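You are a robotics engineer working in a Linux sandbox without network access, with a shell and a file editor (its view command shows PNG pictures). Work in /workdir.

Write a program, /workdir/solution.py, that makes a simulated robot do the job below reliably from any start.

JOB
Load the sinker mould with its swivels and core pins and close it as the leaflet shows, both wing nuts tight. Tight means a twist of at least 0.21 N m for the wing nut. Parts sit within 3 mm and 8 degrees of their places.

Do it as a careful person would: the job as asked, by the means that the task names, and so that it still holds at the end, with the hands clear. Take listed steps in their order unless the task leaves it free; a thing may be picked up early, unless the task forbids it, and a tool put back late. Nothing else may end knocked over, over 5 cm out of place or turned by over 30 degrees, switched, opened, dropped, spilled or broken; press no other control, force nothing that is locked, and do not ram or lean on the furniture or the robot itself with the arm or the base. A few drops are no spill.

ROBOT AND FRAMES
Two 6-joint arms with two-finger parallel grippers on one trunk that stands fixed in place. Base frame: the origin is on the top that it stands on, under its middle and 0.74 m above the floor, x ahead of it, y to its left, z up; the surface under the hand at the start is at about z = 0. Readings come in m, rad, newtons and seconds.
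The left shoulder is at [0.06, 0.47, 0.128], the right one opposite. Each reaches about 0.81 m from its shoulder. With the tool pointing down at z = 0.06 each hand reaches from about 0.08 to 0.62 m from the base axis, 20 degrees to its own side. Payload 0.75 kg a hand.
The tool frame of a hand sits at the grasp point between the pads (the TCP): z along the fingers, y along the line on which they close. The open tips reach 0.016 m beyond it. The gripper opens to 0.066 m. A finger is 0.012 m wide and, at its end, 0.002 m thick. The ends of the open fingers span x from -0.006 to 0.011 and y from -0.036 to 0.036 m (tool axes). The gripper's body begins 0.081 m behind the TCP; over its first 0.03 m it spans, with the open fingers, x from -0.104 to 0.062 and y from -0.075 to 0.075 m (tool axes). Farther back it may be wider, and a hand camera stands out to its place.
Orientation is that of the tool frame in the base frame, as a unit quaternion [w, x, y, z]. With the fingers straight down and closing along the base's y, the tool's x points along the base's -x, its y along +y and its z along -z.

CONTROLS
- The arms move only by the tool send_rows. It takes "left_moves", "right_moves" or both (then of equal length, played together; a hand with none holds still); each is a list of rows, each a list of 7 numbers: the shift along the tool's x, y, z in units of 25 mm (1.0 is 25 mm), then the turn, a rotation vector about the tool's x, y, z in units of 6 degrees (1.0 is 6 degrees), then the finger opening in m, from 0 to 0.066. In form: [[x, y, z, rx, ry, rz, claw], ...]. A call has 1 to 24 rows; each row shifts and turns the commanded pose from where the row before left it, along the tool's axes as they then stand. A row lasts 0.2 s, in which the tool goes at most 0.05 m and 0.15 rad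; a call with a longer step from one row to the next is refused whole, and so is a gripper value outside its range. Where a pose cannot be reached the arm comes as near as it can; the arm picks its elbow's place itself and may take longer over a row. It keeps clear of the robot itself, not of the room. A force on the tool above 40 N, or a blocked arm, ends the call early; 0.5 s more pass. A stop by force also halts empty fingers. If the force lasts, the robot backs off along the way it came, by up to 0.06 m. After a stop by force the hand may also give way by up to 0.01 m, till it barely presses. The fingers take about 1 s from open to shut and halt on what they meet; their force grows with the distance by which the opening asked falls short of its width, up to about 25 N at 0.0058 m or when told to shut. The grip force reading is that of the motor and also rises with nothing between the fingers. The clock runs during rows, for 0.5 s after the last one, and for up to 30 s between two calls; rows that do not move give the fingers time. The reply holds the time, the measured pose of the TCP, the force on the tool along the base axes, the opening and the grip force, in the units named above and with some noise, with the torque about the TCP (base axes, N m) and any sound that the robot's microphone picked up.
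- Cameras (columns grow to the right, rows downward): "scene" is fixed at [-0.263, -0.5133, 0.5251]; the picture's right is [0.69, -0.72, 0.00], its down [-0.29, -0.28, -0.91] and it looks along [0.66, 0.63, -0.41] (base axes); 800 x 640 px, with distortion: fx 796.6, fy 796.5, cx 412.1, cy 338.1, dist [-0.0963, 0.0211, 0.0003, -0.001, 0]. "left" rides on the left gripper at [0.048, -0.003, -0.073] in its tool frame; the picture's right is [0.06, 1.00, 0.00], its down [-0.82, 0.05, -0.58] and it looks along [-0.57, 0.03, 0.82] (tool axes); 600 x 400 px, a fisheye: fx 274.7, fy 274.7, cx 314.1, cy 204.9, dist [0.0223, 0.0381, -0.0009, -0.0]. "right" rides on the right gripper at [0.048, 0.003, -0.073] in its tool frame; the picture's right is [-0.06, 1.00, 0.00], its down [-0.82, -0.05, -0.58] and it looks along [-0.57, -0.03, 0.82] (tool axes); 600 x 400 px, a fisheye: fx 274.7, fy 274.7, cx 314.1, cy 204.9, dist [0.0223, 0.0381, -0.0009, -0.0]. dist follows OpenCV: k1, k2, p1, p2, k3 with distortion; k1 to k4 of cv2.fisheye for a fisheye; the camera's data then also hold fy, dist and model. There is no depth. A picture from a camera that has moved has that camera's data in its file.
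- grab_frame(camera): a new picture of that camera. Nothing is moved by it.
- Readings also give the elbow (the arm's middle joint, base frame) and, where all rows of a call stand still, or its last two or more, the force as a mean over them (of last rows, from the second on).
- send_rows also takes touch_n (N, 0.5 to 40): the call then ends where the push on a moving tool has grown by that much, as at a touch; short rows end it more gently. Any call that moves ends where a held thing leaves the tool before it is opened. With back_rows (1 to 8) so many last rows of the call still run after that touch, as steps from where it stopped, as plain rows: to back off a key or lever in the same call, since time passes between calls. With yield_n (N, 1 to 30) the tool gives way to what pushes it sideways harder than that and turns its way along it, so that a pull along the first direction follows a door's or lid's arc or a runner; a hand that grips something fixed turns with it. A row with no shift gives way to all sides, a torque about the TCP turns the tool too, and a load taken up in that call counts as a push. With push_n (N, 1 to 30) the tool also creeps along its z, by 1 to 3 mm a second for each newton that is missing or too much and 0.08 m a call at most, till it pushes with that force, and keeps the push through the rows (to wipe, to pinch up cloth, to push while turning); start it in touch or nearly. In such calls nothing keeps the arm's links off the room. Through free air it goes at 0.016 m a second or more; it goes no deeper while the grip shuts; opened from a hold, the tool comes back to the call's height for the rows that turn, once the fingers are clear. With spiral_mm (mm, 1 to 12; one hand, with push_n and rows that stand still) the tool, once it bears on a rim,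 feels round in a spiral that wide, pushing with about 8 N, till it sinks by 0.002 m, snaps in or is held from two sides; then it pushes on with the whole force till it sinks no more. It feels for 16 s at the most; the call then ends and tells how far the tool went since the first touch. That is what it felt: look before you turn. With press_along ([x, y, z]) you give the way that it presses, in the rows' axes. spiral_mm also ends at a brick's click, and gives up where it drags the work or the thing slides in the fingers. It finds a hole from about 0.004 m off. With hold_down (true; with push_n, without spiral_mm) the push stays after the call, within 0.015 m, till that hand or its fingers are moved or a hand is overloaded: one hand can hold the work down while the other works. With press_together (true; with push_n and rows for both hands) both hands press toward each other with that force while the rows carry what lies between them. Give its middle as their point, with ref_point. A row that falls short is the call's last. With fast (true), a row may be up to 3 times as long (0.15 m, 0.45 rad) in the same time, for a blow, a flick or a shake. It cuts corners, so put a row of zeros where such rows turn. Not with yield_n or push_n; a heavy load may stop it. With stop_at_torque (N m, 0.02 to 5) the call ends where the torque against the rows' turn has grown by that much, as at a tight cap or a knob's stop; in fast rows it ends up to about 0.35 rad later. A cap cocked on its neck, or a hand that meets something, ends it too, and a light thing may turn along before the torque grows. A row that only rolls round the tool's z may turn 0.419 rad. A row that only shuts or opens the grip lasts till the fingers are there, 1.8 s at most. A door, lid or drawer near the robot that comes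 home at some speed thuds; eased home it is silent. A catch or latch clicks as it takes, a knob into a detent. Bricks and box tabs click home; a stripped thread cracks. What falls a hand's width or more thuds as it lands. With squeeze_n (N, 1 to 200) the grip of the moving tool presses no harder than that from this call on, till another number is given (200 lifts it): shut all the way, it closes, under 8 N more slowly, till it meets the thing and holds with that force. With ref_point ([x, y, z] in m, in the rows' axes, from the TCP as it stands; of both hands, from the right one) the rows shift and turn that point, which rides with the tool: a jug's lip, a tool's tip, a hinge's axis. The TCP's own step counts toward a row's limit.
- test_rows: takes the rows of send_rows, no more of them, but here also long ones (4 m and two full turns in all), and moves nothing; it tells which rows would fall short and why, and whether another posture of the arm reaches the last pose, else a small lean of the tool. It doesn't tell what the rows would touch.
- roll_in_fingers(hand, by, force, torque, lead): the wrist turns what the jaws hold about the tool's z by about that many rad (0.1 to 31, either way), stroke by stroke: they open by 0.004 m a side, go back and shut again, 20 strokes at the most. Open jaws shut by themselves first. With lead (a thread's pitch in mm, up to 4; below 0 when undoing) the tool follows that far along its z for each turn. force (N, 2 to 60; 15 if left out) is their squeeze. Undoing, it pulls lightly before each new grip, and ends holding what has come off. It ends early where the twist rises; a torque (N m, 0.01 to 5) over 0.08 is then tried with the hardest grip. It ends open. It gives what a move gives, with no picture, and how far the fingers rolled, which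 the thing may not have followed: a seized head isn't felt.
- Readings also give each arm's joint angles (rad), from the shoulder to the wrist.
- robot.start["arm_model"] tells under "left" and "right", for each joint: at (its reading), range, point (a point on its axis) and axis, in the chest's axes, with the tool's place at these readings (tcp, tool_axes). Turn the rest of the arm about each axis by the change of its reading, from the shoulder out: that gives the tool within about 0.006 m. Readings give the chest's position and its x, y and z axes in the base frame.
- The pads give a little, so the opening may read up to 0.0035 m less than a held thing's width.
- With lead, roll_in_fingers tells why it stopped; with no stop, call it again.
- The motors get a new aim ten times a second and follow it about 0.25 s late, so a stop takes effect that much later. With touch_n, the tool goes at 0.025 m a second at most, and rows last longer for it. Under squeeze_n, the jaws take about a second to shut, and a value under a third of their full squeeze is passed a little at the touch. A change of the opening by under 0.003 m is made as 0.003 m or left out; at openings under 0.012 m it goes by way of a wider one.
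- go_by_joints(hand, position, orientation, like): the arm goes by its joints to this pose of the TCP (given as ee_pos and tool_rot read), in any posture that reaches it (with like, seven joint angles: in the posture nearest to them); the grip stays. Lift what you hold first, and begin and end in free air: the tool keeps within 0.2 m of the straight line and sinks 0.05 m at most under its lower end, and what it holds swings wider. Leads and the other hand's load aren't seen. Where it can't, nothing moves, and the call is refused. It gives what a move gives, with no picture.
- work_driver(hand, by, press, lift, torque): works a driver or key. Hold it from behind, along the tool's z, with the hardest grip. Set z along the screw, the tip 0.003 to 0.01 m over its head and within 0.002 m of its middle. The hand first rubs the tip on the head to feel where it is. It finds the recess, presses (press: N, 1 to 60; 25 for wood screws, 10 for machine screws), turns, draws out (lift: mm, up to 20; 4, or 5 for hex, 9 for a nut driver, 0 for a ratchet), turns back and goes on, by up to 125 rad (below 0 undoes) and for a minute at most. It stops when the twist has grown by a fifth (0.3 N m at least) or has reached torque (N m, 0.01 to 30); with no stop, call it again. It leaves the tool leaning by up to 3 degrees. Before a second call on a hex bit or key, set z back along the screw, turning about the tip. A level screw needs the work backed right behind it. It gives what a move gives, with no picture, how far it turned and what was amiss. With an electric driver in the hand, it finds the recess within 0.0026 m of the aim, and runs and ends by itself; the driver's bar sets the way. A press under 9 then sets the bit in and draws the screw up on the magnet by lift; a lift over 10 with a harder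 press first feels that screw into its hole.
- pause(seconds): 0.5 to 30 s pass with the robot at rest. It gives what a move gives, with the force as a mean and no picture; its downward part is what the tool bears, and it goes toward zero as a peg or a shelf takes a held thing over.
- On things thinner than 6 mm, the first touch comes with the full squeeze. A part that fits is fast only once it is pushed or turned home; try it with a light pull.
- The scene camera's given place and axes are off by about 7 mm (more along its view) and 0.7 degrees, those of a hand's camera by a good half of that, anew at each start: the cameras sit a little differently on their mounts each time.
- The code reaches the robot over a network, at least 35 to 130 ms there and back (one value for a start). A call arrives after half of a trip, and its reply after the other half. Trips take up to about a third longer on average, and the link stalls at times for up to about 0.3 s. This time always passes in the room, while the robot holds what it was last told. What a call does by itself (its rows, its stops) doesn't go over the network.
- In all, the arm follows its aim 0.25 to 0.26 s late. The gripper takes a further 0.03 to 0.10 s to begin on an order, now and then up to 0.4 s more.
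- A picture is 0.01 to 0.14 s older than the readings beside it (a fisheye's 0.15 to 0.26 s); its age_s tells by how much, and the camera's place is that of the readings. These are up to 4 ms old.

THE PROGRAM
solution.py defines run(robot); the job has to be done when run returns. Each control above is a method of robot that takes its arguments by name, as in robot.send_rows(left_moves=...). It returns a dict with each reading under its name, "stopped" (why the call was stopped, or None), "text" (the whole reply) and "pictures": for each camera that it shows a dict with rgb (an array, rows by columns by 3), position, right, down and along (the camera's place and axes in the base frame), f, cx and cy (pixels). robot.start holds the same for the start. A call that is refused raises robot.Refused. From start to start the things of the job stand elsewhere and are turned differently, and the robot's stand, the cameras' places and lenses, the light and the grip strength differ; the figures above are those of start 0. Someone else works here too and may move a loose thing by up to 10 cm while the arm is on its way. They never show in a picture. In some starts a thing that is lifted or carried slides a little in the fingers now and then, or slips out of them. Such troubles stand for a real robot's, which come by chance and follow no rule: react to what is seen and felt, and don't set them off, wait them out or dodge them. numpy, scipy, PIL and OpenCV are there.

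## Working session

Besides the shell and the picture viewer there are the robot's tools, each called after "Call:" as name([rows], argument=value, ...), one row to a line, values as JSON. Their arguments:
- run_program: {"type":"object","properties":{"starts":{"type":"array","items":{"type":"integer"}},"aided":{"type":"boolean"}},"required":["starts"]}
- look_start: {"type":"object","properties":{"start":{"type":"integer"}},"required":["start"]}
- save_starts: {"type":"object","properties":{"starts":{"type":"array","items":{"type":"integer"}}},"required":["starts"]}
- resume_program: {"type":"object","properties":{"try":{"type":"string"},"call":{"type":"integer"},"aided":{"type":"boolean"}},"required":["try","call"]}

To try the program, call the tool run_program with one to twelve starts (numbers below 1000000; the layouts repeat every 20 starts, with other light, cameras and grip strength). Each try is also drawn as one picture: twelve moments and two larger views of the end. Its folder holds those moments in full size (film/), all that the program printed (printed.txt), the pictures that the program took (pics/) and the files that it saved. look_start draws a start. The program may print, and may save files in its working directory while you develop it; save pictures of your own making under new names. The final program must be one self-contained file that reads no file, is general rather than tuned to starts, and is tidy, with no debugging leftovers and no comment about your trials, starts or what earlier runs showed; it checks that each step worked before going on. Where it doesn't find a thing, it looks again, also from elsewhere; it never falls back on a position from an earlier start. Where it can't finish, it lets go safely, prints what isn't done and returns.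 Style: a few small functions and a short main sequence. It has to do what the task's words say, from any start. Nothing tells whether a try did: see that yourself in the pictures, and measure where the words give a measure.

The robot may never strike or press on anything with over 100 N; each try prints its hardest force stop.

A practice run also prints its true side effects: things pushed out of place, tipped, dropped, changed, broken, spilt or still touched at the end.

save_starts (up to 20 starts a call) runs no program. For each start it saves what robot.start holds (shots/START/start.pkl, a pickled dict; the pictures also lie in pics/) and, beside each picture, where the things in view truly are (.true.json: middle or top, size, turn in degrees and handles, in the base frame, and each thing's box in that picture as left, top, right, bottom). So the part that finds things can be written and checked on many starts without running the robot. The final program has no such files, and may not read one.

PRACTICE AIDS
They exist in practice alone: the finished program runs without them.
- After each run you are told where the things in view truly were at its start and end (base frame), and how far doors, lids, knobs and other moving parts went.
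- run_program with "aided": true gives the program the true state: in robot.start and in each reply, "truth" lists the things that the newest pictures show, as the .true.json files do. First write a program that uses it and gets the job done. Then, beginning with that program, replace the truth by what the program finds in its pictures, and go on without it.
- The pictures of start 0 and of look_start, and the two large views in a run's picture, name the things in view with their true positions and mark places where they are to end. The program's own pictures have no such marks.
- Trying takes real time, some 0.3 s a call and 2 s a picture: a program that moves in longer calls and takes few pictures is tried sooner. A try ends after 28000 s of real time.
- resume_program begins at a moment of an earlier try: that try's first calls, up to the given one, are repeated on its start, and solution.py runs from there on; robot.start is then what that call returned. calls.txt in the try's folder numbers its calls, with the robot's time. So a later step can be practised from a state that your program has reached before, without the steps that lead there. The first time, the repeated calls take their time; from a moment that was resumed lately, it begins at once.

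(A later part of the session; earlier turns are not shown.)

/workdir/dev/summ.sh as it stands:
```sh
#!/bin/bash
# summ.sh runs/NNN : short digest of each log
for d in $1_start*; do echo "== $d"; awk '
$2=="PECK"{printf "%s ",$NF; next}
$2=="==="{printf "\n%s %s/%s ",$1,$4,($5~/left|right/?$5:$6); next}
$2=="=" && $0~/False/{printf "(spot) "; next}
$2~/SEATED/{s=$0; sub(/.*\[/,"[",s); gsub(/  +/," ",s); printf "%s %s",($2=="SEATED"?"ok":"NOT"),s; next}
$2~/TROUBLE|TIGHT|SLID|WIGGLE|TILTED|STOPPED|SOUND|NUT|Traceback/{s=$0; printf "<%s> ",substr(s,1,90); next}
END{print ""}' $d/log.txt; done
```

Call:
run_program(starts=[120,133,137,123,127,130])

```text
start 120: the program ran to its end; ended at 782 s after 551 calls; force stops 0; side effects: none; picture: runs/039_start120/film.png
truly, at the start (base frame, m): locating dowel middle [0.445, 0.44, 0.035], turned -90.0 degrees; locating dowel middle [0.445, 0.4, 0.035], turned -90.0 degrees; barrel swivel middle [0.275, 0.365, 0.03], turned -90.0 degrees; barrel swivel middle [0.275, 0.32, 0.03], turned -90.0 degrees; barrel swivel middle [0.275, 0.275, 0.03], turned -90.0 degrees; core pin middle [0.289, -0.055, 0.031], turned -90.0 degrees; core pin middle [0.289, -0.1, 0.031], turned -90.0 degrees; core pin middle [0.289, -0.145, 0.031], turned -90.0 degrees; upper mould half middle [0.37, 0.365, 0.047], turned -90.0 degrees; sprue plate middle [0.455, -0.145, 0.03], turned -90.0 degrees; spacer collar middle [0.416, -0.062, 0.023], turned 28.0 degrees; spacer collar middle [0.468, 0.18, 0.023], turned -33.0 degrees; wing nut middle [0.4, -0.227, 0.023], turned -109.0 degrees; wing nut middle [0.351, -0.23, 0.023], turned 161.0 degrees; lower mould half middle [0.393, 0.11, 0.049], turned -90.0 degrees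; mould project board middle [0.36, 0.11, 0.017], turned -90.0 degrees
truly, at the end (base frame, m): locating dowel middle [0.427, 0.208, 0.038], turned -76.0 degrees; locating dowel middle [0.427, 0.012, 0.038], turned -38.0 degrees; barrel swivel middle [0.275, 0.365, 0.03], turned -90.0 degrees; barrel swivel middle [0.372, 0.152, 0.037], turned -90.0 degrees; barrel swivel middle [0.371, 0.124, 0.037], turned -89.0 degrees; core pin middle [0.397, 0.096, 0.036], turned -90.0 degrees; core pin middle [0.397, 0.068, 0.036], turned -90.0 degrees; core pin middle [0.289, -0.145, 0.031], turned -90.0 degrees; upper mould half middle [0.37, 0.365, 0.047], turned -90.0 degrees; sprue plate middle [0.455, -0.145, 0.03], turned -90.0 degrees; spacer collar middle [0.416, -0.062, 0.023], turned 28.0 degrees; spacer collar middle [0.468, 0.18, 0.023], turned -33.0 degrees; wing nut middle [0.4, -0.227, 0.023], turned -109.0 degrees; wing nut middle [0.351, -0.23, 0.023], turned 161.0 degrees; lower mould half middle [0.393, 0.11, 0.049], turned -90.0 degrees; mould project board middle [0.36, 0.11, 0.017], turned -90.0 degrees
calls 551 time 1019 cpu 119 MB 358

start 133: the program ran to its end; ended at 1413 s after 899 calls; force stops 0; side effects: none; picture: runs/039_start133/film.png
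truly, at the start (base frame, m): locating dowel middle [0.445, 0.24, 0.035], turned -90.0 degrees; locating dowel middle [0.445, 0.2, 0.035], turned -90.0 degrees; barrel swivel middle [0.275, 0.165, 0.03], turned -90.0 degrees; barrel swivel middle [0.275, 0.12, 0.03], turned -90.0 degrees; barrel swivel middle [0.275, 0.075, 0.03], turned -90.0 degrees; core pin middle [0.289, -0.255, 0.031], turned -90.0 degrees; core pin middle [0.289, -0.3, 0.031], turned -90.0 degrees; core pin middle [0.289, -0.345, 0.031], turned -90.0 degrees; upper mould half middle [0.37, 0.165, 0.047], turned -90.0 degrees; sprue plate middle [0.455, -0.345, 0.03], turned -90.0 degrees; spacer collar middle [0.469, -0.208, 0.023], turned -155.0 degrees; spacer collar middle [0.382, -0.24, 0.023], turned -78.0 degrees; wing nut middle [0.36, -0.405, 0.023], turned -4.0 degrees; wing nut middle [0.312, -0.397, 0.023], turned 101.0 degrees; lower mould half middle [0.393, -0.09, 0.049], turned -90.0 degrees; mould leaflet middle [0.628, -0.131, 0.133], turned -91.0 degrees
truly, at the end (base frame, m): locating dowel middle [0.427, 0.008, 0.038], turned 0.0 degrees; locating dowel middle [0.373, 0.102, 0.044], turned -23.0 degrees; barrel swivel middle [0.275, 0.165, 0.03], turned -90.0 degrees; barrel swivel middle [0.245, -0.142, 0.024], turned -177.0 degrees; barrel swivel middle [0.284, 0.013, 0.023], turned -150.0 degrees; core pin middle [0.397, -0.104, 0.036], turned -90.0 degrees; core pin middle [0.289, -0.3, 0.031], turned -90.0 degrees; core pin middle [0.289, -0.345, 0.031], turned -90.0 degrees; upper mould half middle [0.37, 0.165, 0.047], turned -90.0 degrees; sprue plate middle [0.455, -0.345, 0.03], turned -90.0 degrees; spacer collar middle [0.469, -0.208, 0.023], turned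 -155.0 degrees; spacer collar middle [0.382, -0.24, 0.023], turned -78.0 degrees; wing nut middle [0.36, -0.405, 0.023], turned -4.0 degrees; wing nut middle [0.312, -0.397, 0.023], turned 101.0 degrees; mould project board middle [0.36, -0.09, 0.017], turned -90.0 degrees; lower mould half middle [0.393, -0.09, 0.049], turned -90.0 degrees
gave up 0 the dowel cannot be reached
gave up 2 call limit
gave up 3 call limit
calls 901 time 1661 cpu 304 MB 400

start 137: the program ran to its end; ended at 900 s after 634 calls; force stops 0; side effects: none; picture: runs/039_start137/film.png
truly, at the start (base frame, m): locating dowel middle [0.445, 0.29, 0.035], turned -90.0 degrees; locating dowel middle [0.445, 0.25, 0.035], turned -90.0 degrees; barrel swivel middle [0.275, 0.215, 0.03], turned -90.0 degrees; barrel swivel middle [0.275, 0.17, 0.03], turned -90.0 degrees; barrel swivel middle [0.275, 0.125, 0.03], turned -90.0 degrees; core pin middle [0.289, -0.205, 0.031], turned -90.0 degrees; core pin middle [0.289, -0.25, 0.031], turned -90.0 degrees; core pin middle [0.289, -0.295, 0.031], turned -90.0 degrees; upper mould half middle [0.37, 0.215, 0.047], turned -90.0 degrees; sprue plate middle [0.455, -0.295, 0.03], turned -90.0 degrees; spacer collar middle [0.498, -0.145, 0.023], turned 7.0 degrees; spacer collar middle [0.406, -0.216, 0.023], turned -43.0 degrees; wing nut middle [0.33, -0.383, 0.023], turned 53.0 degrees; wing nut middle [0.397, -0.33, 0.023], turned 108.0 degrees; lower mould half middle [0.393, -0.04, 0.049], turned -90.0 degrees; mould project board middle [0.36, -0.04, 0.017], turned -90.0 degrees
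truly, at the end (base frame, m): locating dowel middle [0.425, 0.059, 0.038], turned 22.0 degrees; locating dowel middle [0.428, -0.137, 0.038], turned -148.0 degrees; barrel swivel middle [0.275, 0.215, 0.03], turned -90.0 degrees; barrel swivel middle [0.372, 0.002, 0.038], turned 90.0 degrees; barrel swivel middle [0.371, -0.026, 0.037], turned 91.0 degrees; core pin middle [0.395, -0.054, 0.036], turned -89.0 degrees; core pin middle [0.395, -0.082, 0.036], turned -89.0 degrees; core pin middle [0.289, -0.295, 0.031], turned -90.0 degrees; upper mould half middle [0.37, 0.215, 0.047], turned -90.0 degrees; sprue plate middle [0.455, -0.295, 0.03], turned -90.0 degrees; spacer collar middle [0.498, -0.145, 0.023], turned 7.0 degrees; spacer collar middle [0.406, -0.216, 0.023], turned -43.0 degrees; wing nut middle [0.33, -0.383, 0.023], turned 53.0 degrees; wing nut middle [0.397, -0.33, 0.023], turned 108.0 degrees; lower mould half middle [0.393, -0.04, 0.049], turned -89.0 degrees; mould project board middle [0.36, -0.04, 0.017], turned -90.0 degrees
calls 634 time 1137 cpu 139 MB 391

start 123: the program ran to its end; ended at 1388 s after 859 calls; force stops 0; side effects: none; picture: runs/039_start123/film.png
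truly, at the start (base frame, m): locating dowel middle [0.445, 0.34, 0.035], turned -90.0 degrees; locating dowel middle [0.445, 0.3, 0.035], turned -90.0 degrees; barrel swivel middle [0.275, 0.265, 0.03], turned -90.0 degrees; barrel swivel middle [0.275, 0.22, 0.03], turned -90.0 degrees; barrel swivel middle [0.275, 0.175, 0.03], turned -90.0 degrees; core pin middle [0.289, -0.155, 0.031], turned -90.0 degrees; core pin middle [0.289, -0.2, 0.031], turned -90.0 degrees; core pin middle [0.289, -0.245, 0.031], turned -90.0 degrees; upper mould half middle [0.37, 0.265, 0.047], turned -90.0 degrees; sprue plate middle [0.455, -0.245, 0.03], turned -90.0 degrees; spacer collar middle [0.477, 0.025, 0.023], turned 121.0 degrees; spacer collar middle [0.481, 0.086, 0.023], turned -75.0 degrees; wing nut middle [0.328, -0.344, 0.023], turned 156.0 degrees; wing nut middle [0.414, -0.278, 0.023], turned 122.0 degrees; lower mould half middle [0.393, 0.01, 0.049], turned -90.0 degrees; mould project board middle [0.36, 0.01, 0.017], turned -90.0 degrees
truly, at the end (base frame, m): locating dowel middle [0.427, 0.108, 0.038], turned -82.0 degrees; locating dowel middle [0.427, -0.088, 0.038], turned -156.0 degrees; barrel swivel middle [0.275, 0.265, 0.03], turned -90.0 degrees; barrel swivel middle [0.372, 0.052, 0.037], turned -90.0 degrees; barrel swivel middle [0.371, 0.024, 0.037], turned 90.0 degrees; core pin middle [0.396, -0.004, 0.036], turned -90.0 degrees; core pin middle [0.397, -0.032, 0.036], turned -90.0 degrees; core pin middle [0.289, -0.245, 0.031], turned -90.0 degrees; upper mould half middle [0.37, 0.265, 0.047], turned -90.0 degrees; sprue plate middle [0.455, -0.245, 0.03], turned -90.0 degrees; spacer collar middle [0.487, -0.058, 0.023],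 turned 132.0 degrees; spacer collar middle [0.481, 0.086, 0.023], turned -75.0 degrees; wing nut middle [0.328, -0.344, 0.023], turned 156.0 degrees; wing nut middle [0.414, -0.278, 0.023], turned 122.0 degrees; lower mould half middle [0.393, 0.01, 0.049], turned -90.0 degrees; mould project board middle [0.36, 0.01, 0.017], turned -90.0 degrees
calls 859 time 1881 cpu 312 MB 449

start 127: the program ran to its end; ended at 896 s after 577 calls; force stops 0; side effects: none; picture: runs/039_start127/film.png
truly, at the start (base frame, m): locating dowel middle [0.445, 0.34, 0.035], turned -90.0 degrees; locating dowel middle [0.445, 0.3, 0.035], turned -90.0 degrees; barrel swivel middle [0.275, 0.265, 0.03], turned -90.0 degrees; barrel swivel middle [0.275, 0.22, 0.03], turned -90.0 degrees; barrel swivel middle [0.275, 0.175, 0.03], turned -90.0 degrees; core pin middle [0.289, -0.155, 0.031], turned -90.0 degrees; core pin middle [0.289, -0.2, 0.031], turned -90.0 degrees; core pin middle [0.289, -0.245, 0.031], turned -90.0 degrees; upper mould half middle [0.37, 0.265, 0.047], turned -90.0 degrees; sprue plate middle [0.455, -0.245, 0.03], turned -90.0 degrees; spacer collar middle [0.325, -0.095, 0.023], turned -178.0 degrees; spacer collar middle [0.495, -0.182, 0.023], turned 104.0 degrees; wing nut middle [0.557, -0.346, 0.006], turned 24.0 degrees; wing nut middle [0.402, -0.273, 0.023], turned 132.0 degrees; lower mould half middle [0.393, 0.01, 0.049], turned -90.0 degrees; mould project board middle [0.36, 0.01, 0.017], turned -90.0 degrees
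truly, at the end (base frame, m): locating dowel middle [0.426, 0.108, 0.038], turned -132.0 degrees; locating dowel middle [0.427, -0.088, 0.038], turned -52.0 degrees; barrel swivel middle [0.275, 0.265, 0.03], turned -90.0 degrees; barrel swivel middle [0.372, 0.051, 0.037], turned 90.0 degrees; barrel swivel middle [0.372, 0.023, 0.037], turned 91.0 degrees; core pin middle [0.396, -0.004, 0.036], turned -90.0 degrees; core pin middle [0.397, -0.032, 0.036], turned -90.0 degrees; core pin middle [0.289, -0.245, 0.031], turned -90.0 degrees; upper mould half middle [0.37, 0.265, 0.047], turned -90.0 degrees; sprue plate middle [0.455, -0.245, 0.03], turned -90.0 degrees; spacer collar middle [0.325, -0.095, 0.023], turned -178.0 degrees; spacer collar middle [0.495, -0.182, 0.023], turned 104.0 degrees; wing nut middle [0.557, -0.346, 0.006], turned 24.0 degrees; wing nut middle [0.402, -0.273, 0.023], turned 132.0 degrees; lower mould half middle [0.393, 0.01, 0.049], turned -90.0 degrees; mould project board middle [0.36, 0.01, 0.017], turned -90.0 degrees
calls 577 time 1155 cpu 189 MB 341

start 130: the program ran to its end; ended at 801 s after 435 calls; force stops 0; side effects: none; picture: runs/039_start130/film.png
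truly, at the start (base frame, m): locating dowel middle [0.445, 0.34, 0.035], turned -90.0 degrees; locating dowel middle [0.445, 0.3, 0.035], turned -90.0 degrees; barrel swivel middle [0.275, 0.265, 0.03], turned -90.0 degrees; barrel swivel middle [0.275, 0.22, 0.03], turned -90.0 degrees; barrel swivel middle [0.275, 0.175, 0.03], turned -90.0 degrees; core pin middle [0.289, -0.155, 0.031], turned -90.0 degrees; core pin middle [0.289, -0.2, 0.031], turned -90.0 degrees; core pin middle [0.289, -0.245, 0.031], turned -90.0 degrees; upper mould half middle [0.37, 0.265, 0.047], turned -90.0 degrees; sprue plate middle [0.455, -0.245, 0.03], turned -90.0 degrees; spacer collar middle [0.495, 0.011, 0.023], turned 146.0 degrees; spacer collar middle [0.489, -0.129, 0.023], turned 90.0 degrees; wing nut middle [0.334, -0.29, 0.023], turned -99.0 degrees; wing nut middle [0.268, -0.422, 0.006], turned -78.0 degrees; lower mould half middle [0.393, 0.01, 0.049], turned -90.0 degrees; mould project board middle [0.36, 0.01, 0.017], turned -90.0 degrees
truly, at the end (base frame, m): locating dowel middle [0.41, 0.16, 0.022], turned -170.0 degrees; locating dowel middle [0.427, -0.088, 0.038], turned -49.0 degrees; barrel swivel middle [0.275, 0.265, 0.03], turned -90.0 degrees; barrel swivel middle [0.338, 0.104, 0.023], turned -69.0 degrees; barrel swivel middle [0.376, 0.046, 0.029], turned 0.0 degrees; core pin middle [0.395, -0.003, 0.036], turned -91.0 degrees; core pin middle [0.398, -0.02, 0.043], turned -103.0 degrees; core pin middle [0.289, -0.245, 0.031], turned -90.0 degrees; upper mould half middle [0.37, 0.265, 0.047], turned -90.0 degrees; sprue plate middle [0.455, -0.245, 0.03], turned -90.0 degrees; spacer collar middle [0.495, 0.011, 0.023], turned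 146.0 degrees; spacer collar middle [0.489, -0.129, 0.023], turned 90.0 degrees; wing nut middle [0.334, -0.29, 0.023], turned -99.0 degrees; wing nut middle [0.268, -0.422, 0.006], turned -78.0 degrees; blue fishing t-shirt middle [0.405, -0.509, 0.035], its own corners (two of the hem, then the upper outer ends) [[0.41, -0.428, 0.002], [0.428, -0.504, 0.001], [0.307, -0.525, 0.001], [0.478, -0.448, 0.003]], the middle of its top edge [0.353, -0.601, 0.002], 17% lying open
gave up 2 a place is out of the left arm's reach
gave up 1 trouble limit
gave up 3 trouble limit
gave up 6 trouble limit
calls 435 time 984 cpu 188 MB 325
```

```bash
cd /workdir; bash dev/summ.sh runs/039 | sed 's/TROUBLE//g; s/  */ /g; s/< [0-9]* dropped>//; s/< [0-9]* SLID? [12]>//g' | cut -c1-200
```

```text
== runs/039_start120

67 dowel/left < 85 -MADE ('way', 0.84) dowel [ 69.79 -32.55 85.52]>  
93 dowel/left 12.9! 0.9 ok [ 0.06 -0.12 -1.16] 0.2 deg
144 swivel/left < 162 -MADE ('way', 0.59) swivel [-27.34 74.49 69.66]>  
170 swivel/left 0.4 ok [-0.38 0.35 0.09] 0.8 deg
207 core/left < 225 -MADE ('way', 1) core pin [ 8.8 -17.7 77.81]>  NOT [-3.8 0. -0.89] 3.5 deg
245 core/left 0.5 ok [ 0.43 -0.15 -0.55] 0.8 deg
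284 dowel/left < 301 -MADE ('way', 0.67) dowel [ 74.29 176.7 83.4 ]>  
309 dowel/left   0.1 ok [-0.3 -0.17 -0.2 ] 0.4 deg
358 swivel/left < 375 -MADE ('way', 0.34) swivel [-50.77 156.59 68.97]>  
391 swivel/left 0.6 ok [ 0.06 -0.62 0.23] 1.2 deg
432 core/left < 451 -MADE ('way', 0.41) core pin [ -57.31 -144.85 66.73]>  
459 core/right < 473 the core pin is not where it was> 
487 core/right (spot) 0.2 
516 core/left 0.3 ok [ 0.12 0.12 -0.51] 0.7 deg
== runs/039_start123

172 dowel/left (spot) < 190 -MADE ('way', 0.55) dowel [ -0.77 129.42 71.68]>  
210 dowel/left (spot) 0.8 
242 dowel/right 0.0 ok [-0.32 0.06 -0.16] 0.4 deg
287 swivel/left < 305 -MADE ('way', 0.63) swivel [-23.42 73.21 70.31]>  
321 swivel/left 0.7 ok [-0.03 0.27 -0.2 ] 1.2 deg
363 core/right < 381 -MADE ('way', 0.98) core pin [ 5.26 -13.95 78.89]>  NOT [-5.47 -0.23 -0.92] 0.8 deg
397 core/right 0.2 ok [-0.57 -0.42 -0.54] 0.4 deg
429 dowel/left   (spot) < 449 -MADE ('way', 0.61) dowel [-12.46 190.71 84.06]>  
457 dowel/left 0.7 ok [-0.29 -0. -0.6 ] 0.3 deg
497 swivel/left < 513 -MADE ('way', 0.44) swivel [-43.38 141.53 69.26]>  
521 swivel/left 0.1 ok [-0.21 0.09 0.33] 0.4 deg
555 core/right < 573 -MADE ('way', 1) core pin [ 12.05 -42.49 78.79]>  
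589 core/right < 603 the core pin is not where it was> 
621 core/right 3.5! 3.1! 3.3! 3.7! 3.1! 2.9!  3.2! 3.2! 3.4!  2.5! < 803 the core pin does not go in> (spot) 0.9 
826 core/right 0.4 ok [ 0.48 -0.44 -0.43] 1.1 deg
== runs/039_start127

63 dowel/left (spot) < 81 -MADE ('way', 0.72) dowel [-55.69 82.41 73.02]>  
89 dowel/right -0.0 ok [-0.16 -0.13 -0.89] 0.3 deg
128 swivel/left < 146 -MADE ('way', 1) swivel [12.32 17.39 72.69]>  NOT [ 0.48 -1.48 1.03] 8.6 deg
170 swivel/left 0.4 ok [ 0.86 -0.57 0.06] 0.4 deg
210 core/right < 228 -MADE ('way', 1) core pin [ 11.32 -10.8 78.52]>  
256 core/right 2.8! 0.3 ok [-0.95 -0.15 -0.57] 0.6 deg
303 dowel/left < 321 -MADE ('way', 0.86) dowel [ 70.47 133.1 85.21]>  
341 dowel/left -0.3 ok [0.1 0.22 1.38] 0.2 deg
385 swivel/left < 402 -MADE ('way', 0.78) swivel [-8.24 83.15 73.47]>  
440 swivel/left < 445 the swivel is not where it was> 
463 swivel/left 1.9! 1.0 ok [ 0.11 -0.88 0.01] 1.5 deg
517 core/right < 536 -MADE ('way', 0.9) core pin [ 3.31 -57.87 75.54]>  NOT [ -7.61 -13.63 3.1 ] 1.0 deg
544 core/right 0.3 ok [ 0.06 -0.07 -0.26] 1.1 deg
== runs/039_start130

63 dowel/left (spot) < 82 -MADE ('way', 0.68) dowel [-49.42 91.17 70.63]>  
90 dowel/right 1.2 ok [-0.06 -0.05 -0.11] 0.1 deg
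128 swivel/left < 146 -MADE ('way', 0.84) swivel [-1.91 40.53 72.21]>  NOT [ 2.52 28.02 -8. ] 91.6 deg
166 swivel/left < 180 the swivel is not where it was> NOT [ 4.18 21. -7.41] 91.2 deg< 198 the swivel cannot be reached> NOT [ 4.18 21. -7.41] 91.2 deg< 200 the swivel cannot be reached> NOT [ 4.18 21.
220 core/right < 237 -MADE ('way', 0.32) core pin [ -66.33 -118.09 68.72]>  
245 core/right 0.1 ok [-1.33 -0.45 -0.51] 0.6 deg
276 dowel/left  < 296 -MADE ('way', 1) dowel [69.34 96.42 89.65]>  NOT [-2.36 3.43 12.84] 20.9 deg
334 dowel/left < 339 the dowel is not where it was> < 389 the dowel cannot be reached> < 389 -GAVEUP trouble limit> 
390 swivel/left < 408 -MADE ('way', 0.72) swivel [-10.17 92.9 74.32]>  < 410 -GAVEUP trouble limit> 
413 core/right < 430 -MADE ('way', 1) core pin [ 11.02 -41.7 76.18]>  < 432 -GAVEUP trouble limit> 
== runs/039_start133

63 dowel/left (spot) < 80 -MADE ('way', 0.33) dowel [ 20.47 210.91 72.2 ]>  
171 dowel/right < 176 the dowel is not where it was> 
194 dowel/right < 200 the dowel is not where it was> < 267 the dowel cannot be reached> < 269 the dowel cannot be reached> < 271 the dowel cannot be reached> < 273 the dowel cannot be reached> < 275 t
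292 swivel/right < 310 -MADE ('way', 0.24) swivel [-64.72 129.88 63.25]>  
326 swivel/left (spot) 0.5 
360 swivel/left (spot) 0.1 
390 swivel/left (spot) -0.2 
419 swivel/left (spot) -0.2 
447 swivel/left (spot) 0.0 
480 swivel/left (spot) 0.3 
512 swivel/left (spot) 0.4 
541 swivel/left (spot) 0.0 
572 swivel/left (spot) -0.0 
603 swivel/left < 623 -GAVEUP call limit> 
624 core/right < 642 -MADE ('way', 0.99) core pin [ 10.66 -15.23 77.72]>  
658 core/right 0.6 ok [ 0.43 -0.13 -0.41] 0.6 deg
692 dowel/left < 710 -MADE ('way', 0.74) dowel [ 71.38 161.95 83.18]>  
718 dowel/left 1.0 ok [ 0.17 0.32 -0.6 ] 0.2 deg
800 swivel/left < 818 -MADE ('way', 0.76) swivel [-14.12 78.02 76.81]>  
844 swivel/right (spot) 0.9 
881 swivel/right < 901 -GAVEUP call limit> 
== runs/039_start137

63 dowel/left (spot) < 81 -MADE ('way', 0.98) dowel [-109.28 53.35 73.43]>  
89 dowel/right   0.1 ok [-0.49 0.54 -0.6 ] 0.7 deg
149 swivel/left < 168 -MADE ('way', 1) swivel [10.34 13.23 73.72]>  NOT [ 5.05 -13.7 5.26] 10.2 deg
184 swivel/right   0.3 ok [-0.26 -0.49 0.22] 0.7 deg
235 core/right < 253 -MADE ('way', 0.97) core pin [ 10.42 -18.03 77.75]>  NOT [ 0.4 -4.4 2.92] 1.3 deg
273 core/right -0.3 ok [-1.42 -0.42 -0.39] 1.8 deg
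312 dowel/left < 330 -MADE ('way', 0.84) dowel [ 70.18 138.03 84.11]>  
350 dowel/left 13.3! 13.0! 1.1 ok [ 0.02 0.08 -1.59] 0.2 deg
418 swivel/left < 435 -MADE ('way', 0.33) swivel [-52.86 161.6 70.32]>  
451 swivel/left < 465 the swivel is not where it was> 
479 swivel/left (spot) -0.5 < 510 the swivel is not where it was> 
525 swivel/right 1.4 ok [0.75 0.17 0.1 ] 0.6 deg
560 core/right < 576 -MADE ('way', 0.27) core pin [ -69.22 -167.71 66.13]>  
592 core/right  -1.1 ok [-1.45 -0. -0.79] 0.7 deg
```

```bash
cd /workdir; ls; ls src dev; wc -l src/*.py
```

```text
build.py
dev
pics
runs
shots
solution.py
src
start0
dev:
armdata.pkl
ba.py
base0.py
blob.py
calib.py
calib2.py
calib3.py
calib4.py
dbg.py
det.py
drop.py
droptest.py
ed.py
fing.py
full.py
kin.py
leaf.py
leaf2.py
m0.py
m1.py
mont.py
nut12.pkl
nutplan.py
nx.py
plantest.py
plot.py
r1.py
r2.py
servoplot.py
servostat.py
smoke.py
summ.sh
t1.py
t2.py
t3.py
tools.py
views.pkl
x1.py
x10.py
x11.py
x2.py
x3.py
x4.py
x5.py
x6.py
x7.py
x8.py
x9.py

src:
10_geom.py
20_shapes.py
25_kinds.py
30_vision.py
35_terrain.py
40_kinematics.py
45_gauge.py
50_arm.py
55_route.py
60_cell.py
65_sight.py
67_search.py
70_moves.py
75_nuts.py
80_main.py
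  170 src/10_geom.py
  128 src/20_shapes.py
  127 src/25_kinds.py
  179 src/30_vision.py
   60 src/35_terrain.py
   61 src/40_kinematics.py
  103 src/45_gauge.py
  175 src/50_arm.py
  113 src/55_route.py
  112 src/60_cell.py
  150 src/65_sight.py
   92 src/67_search.py
  186 src/70_moves.py
   78 src/75_nuts.py
   68 src/80_main.py
 1802 total
```

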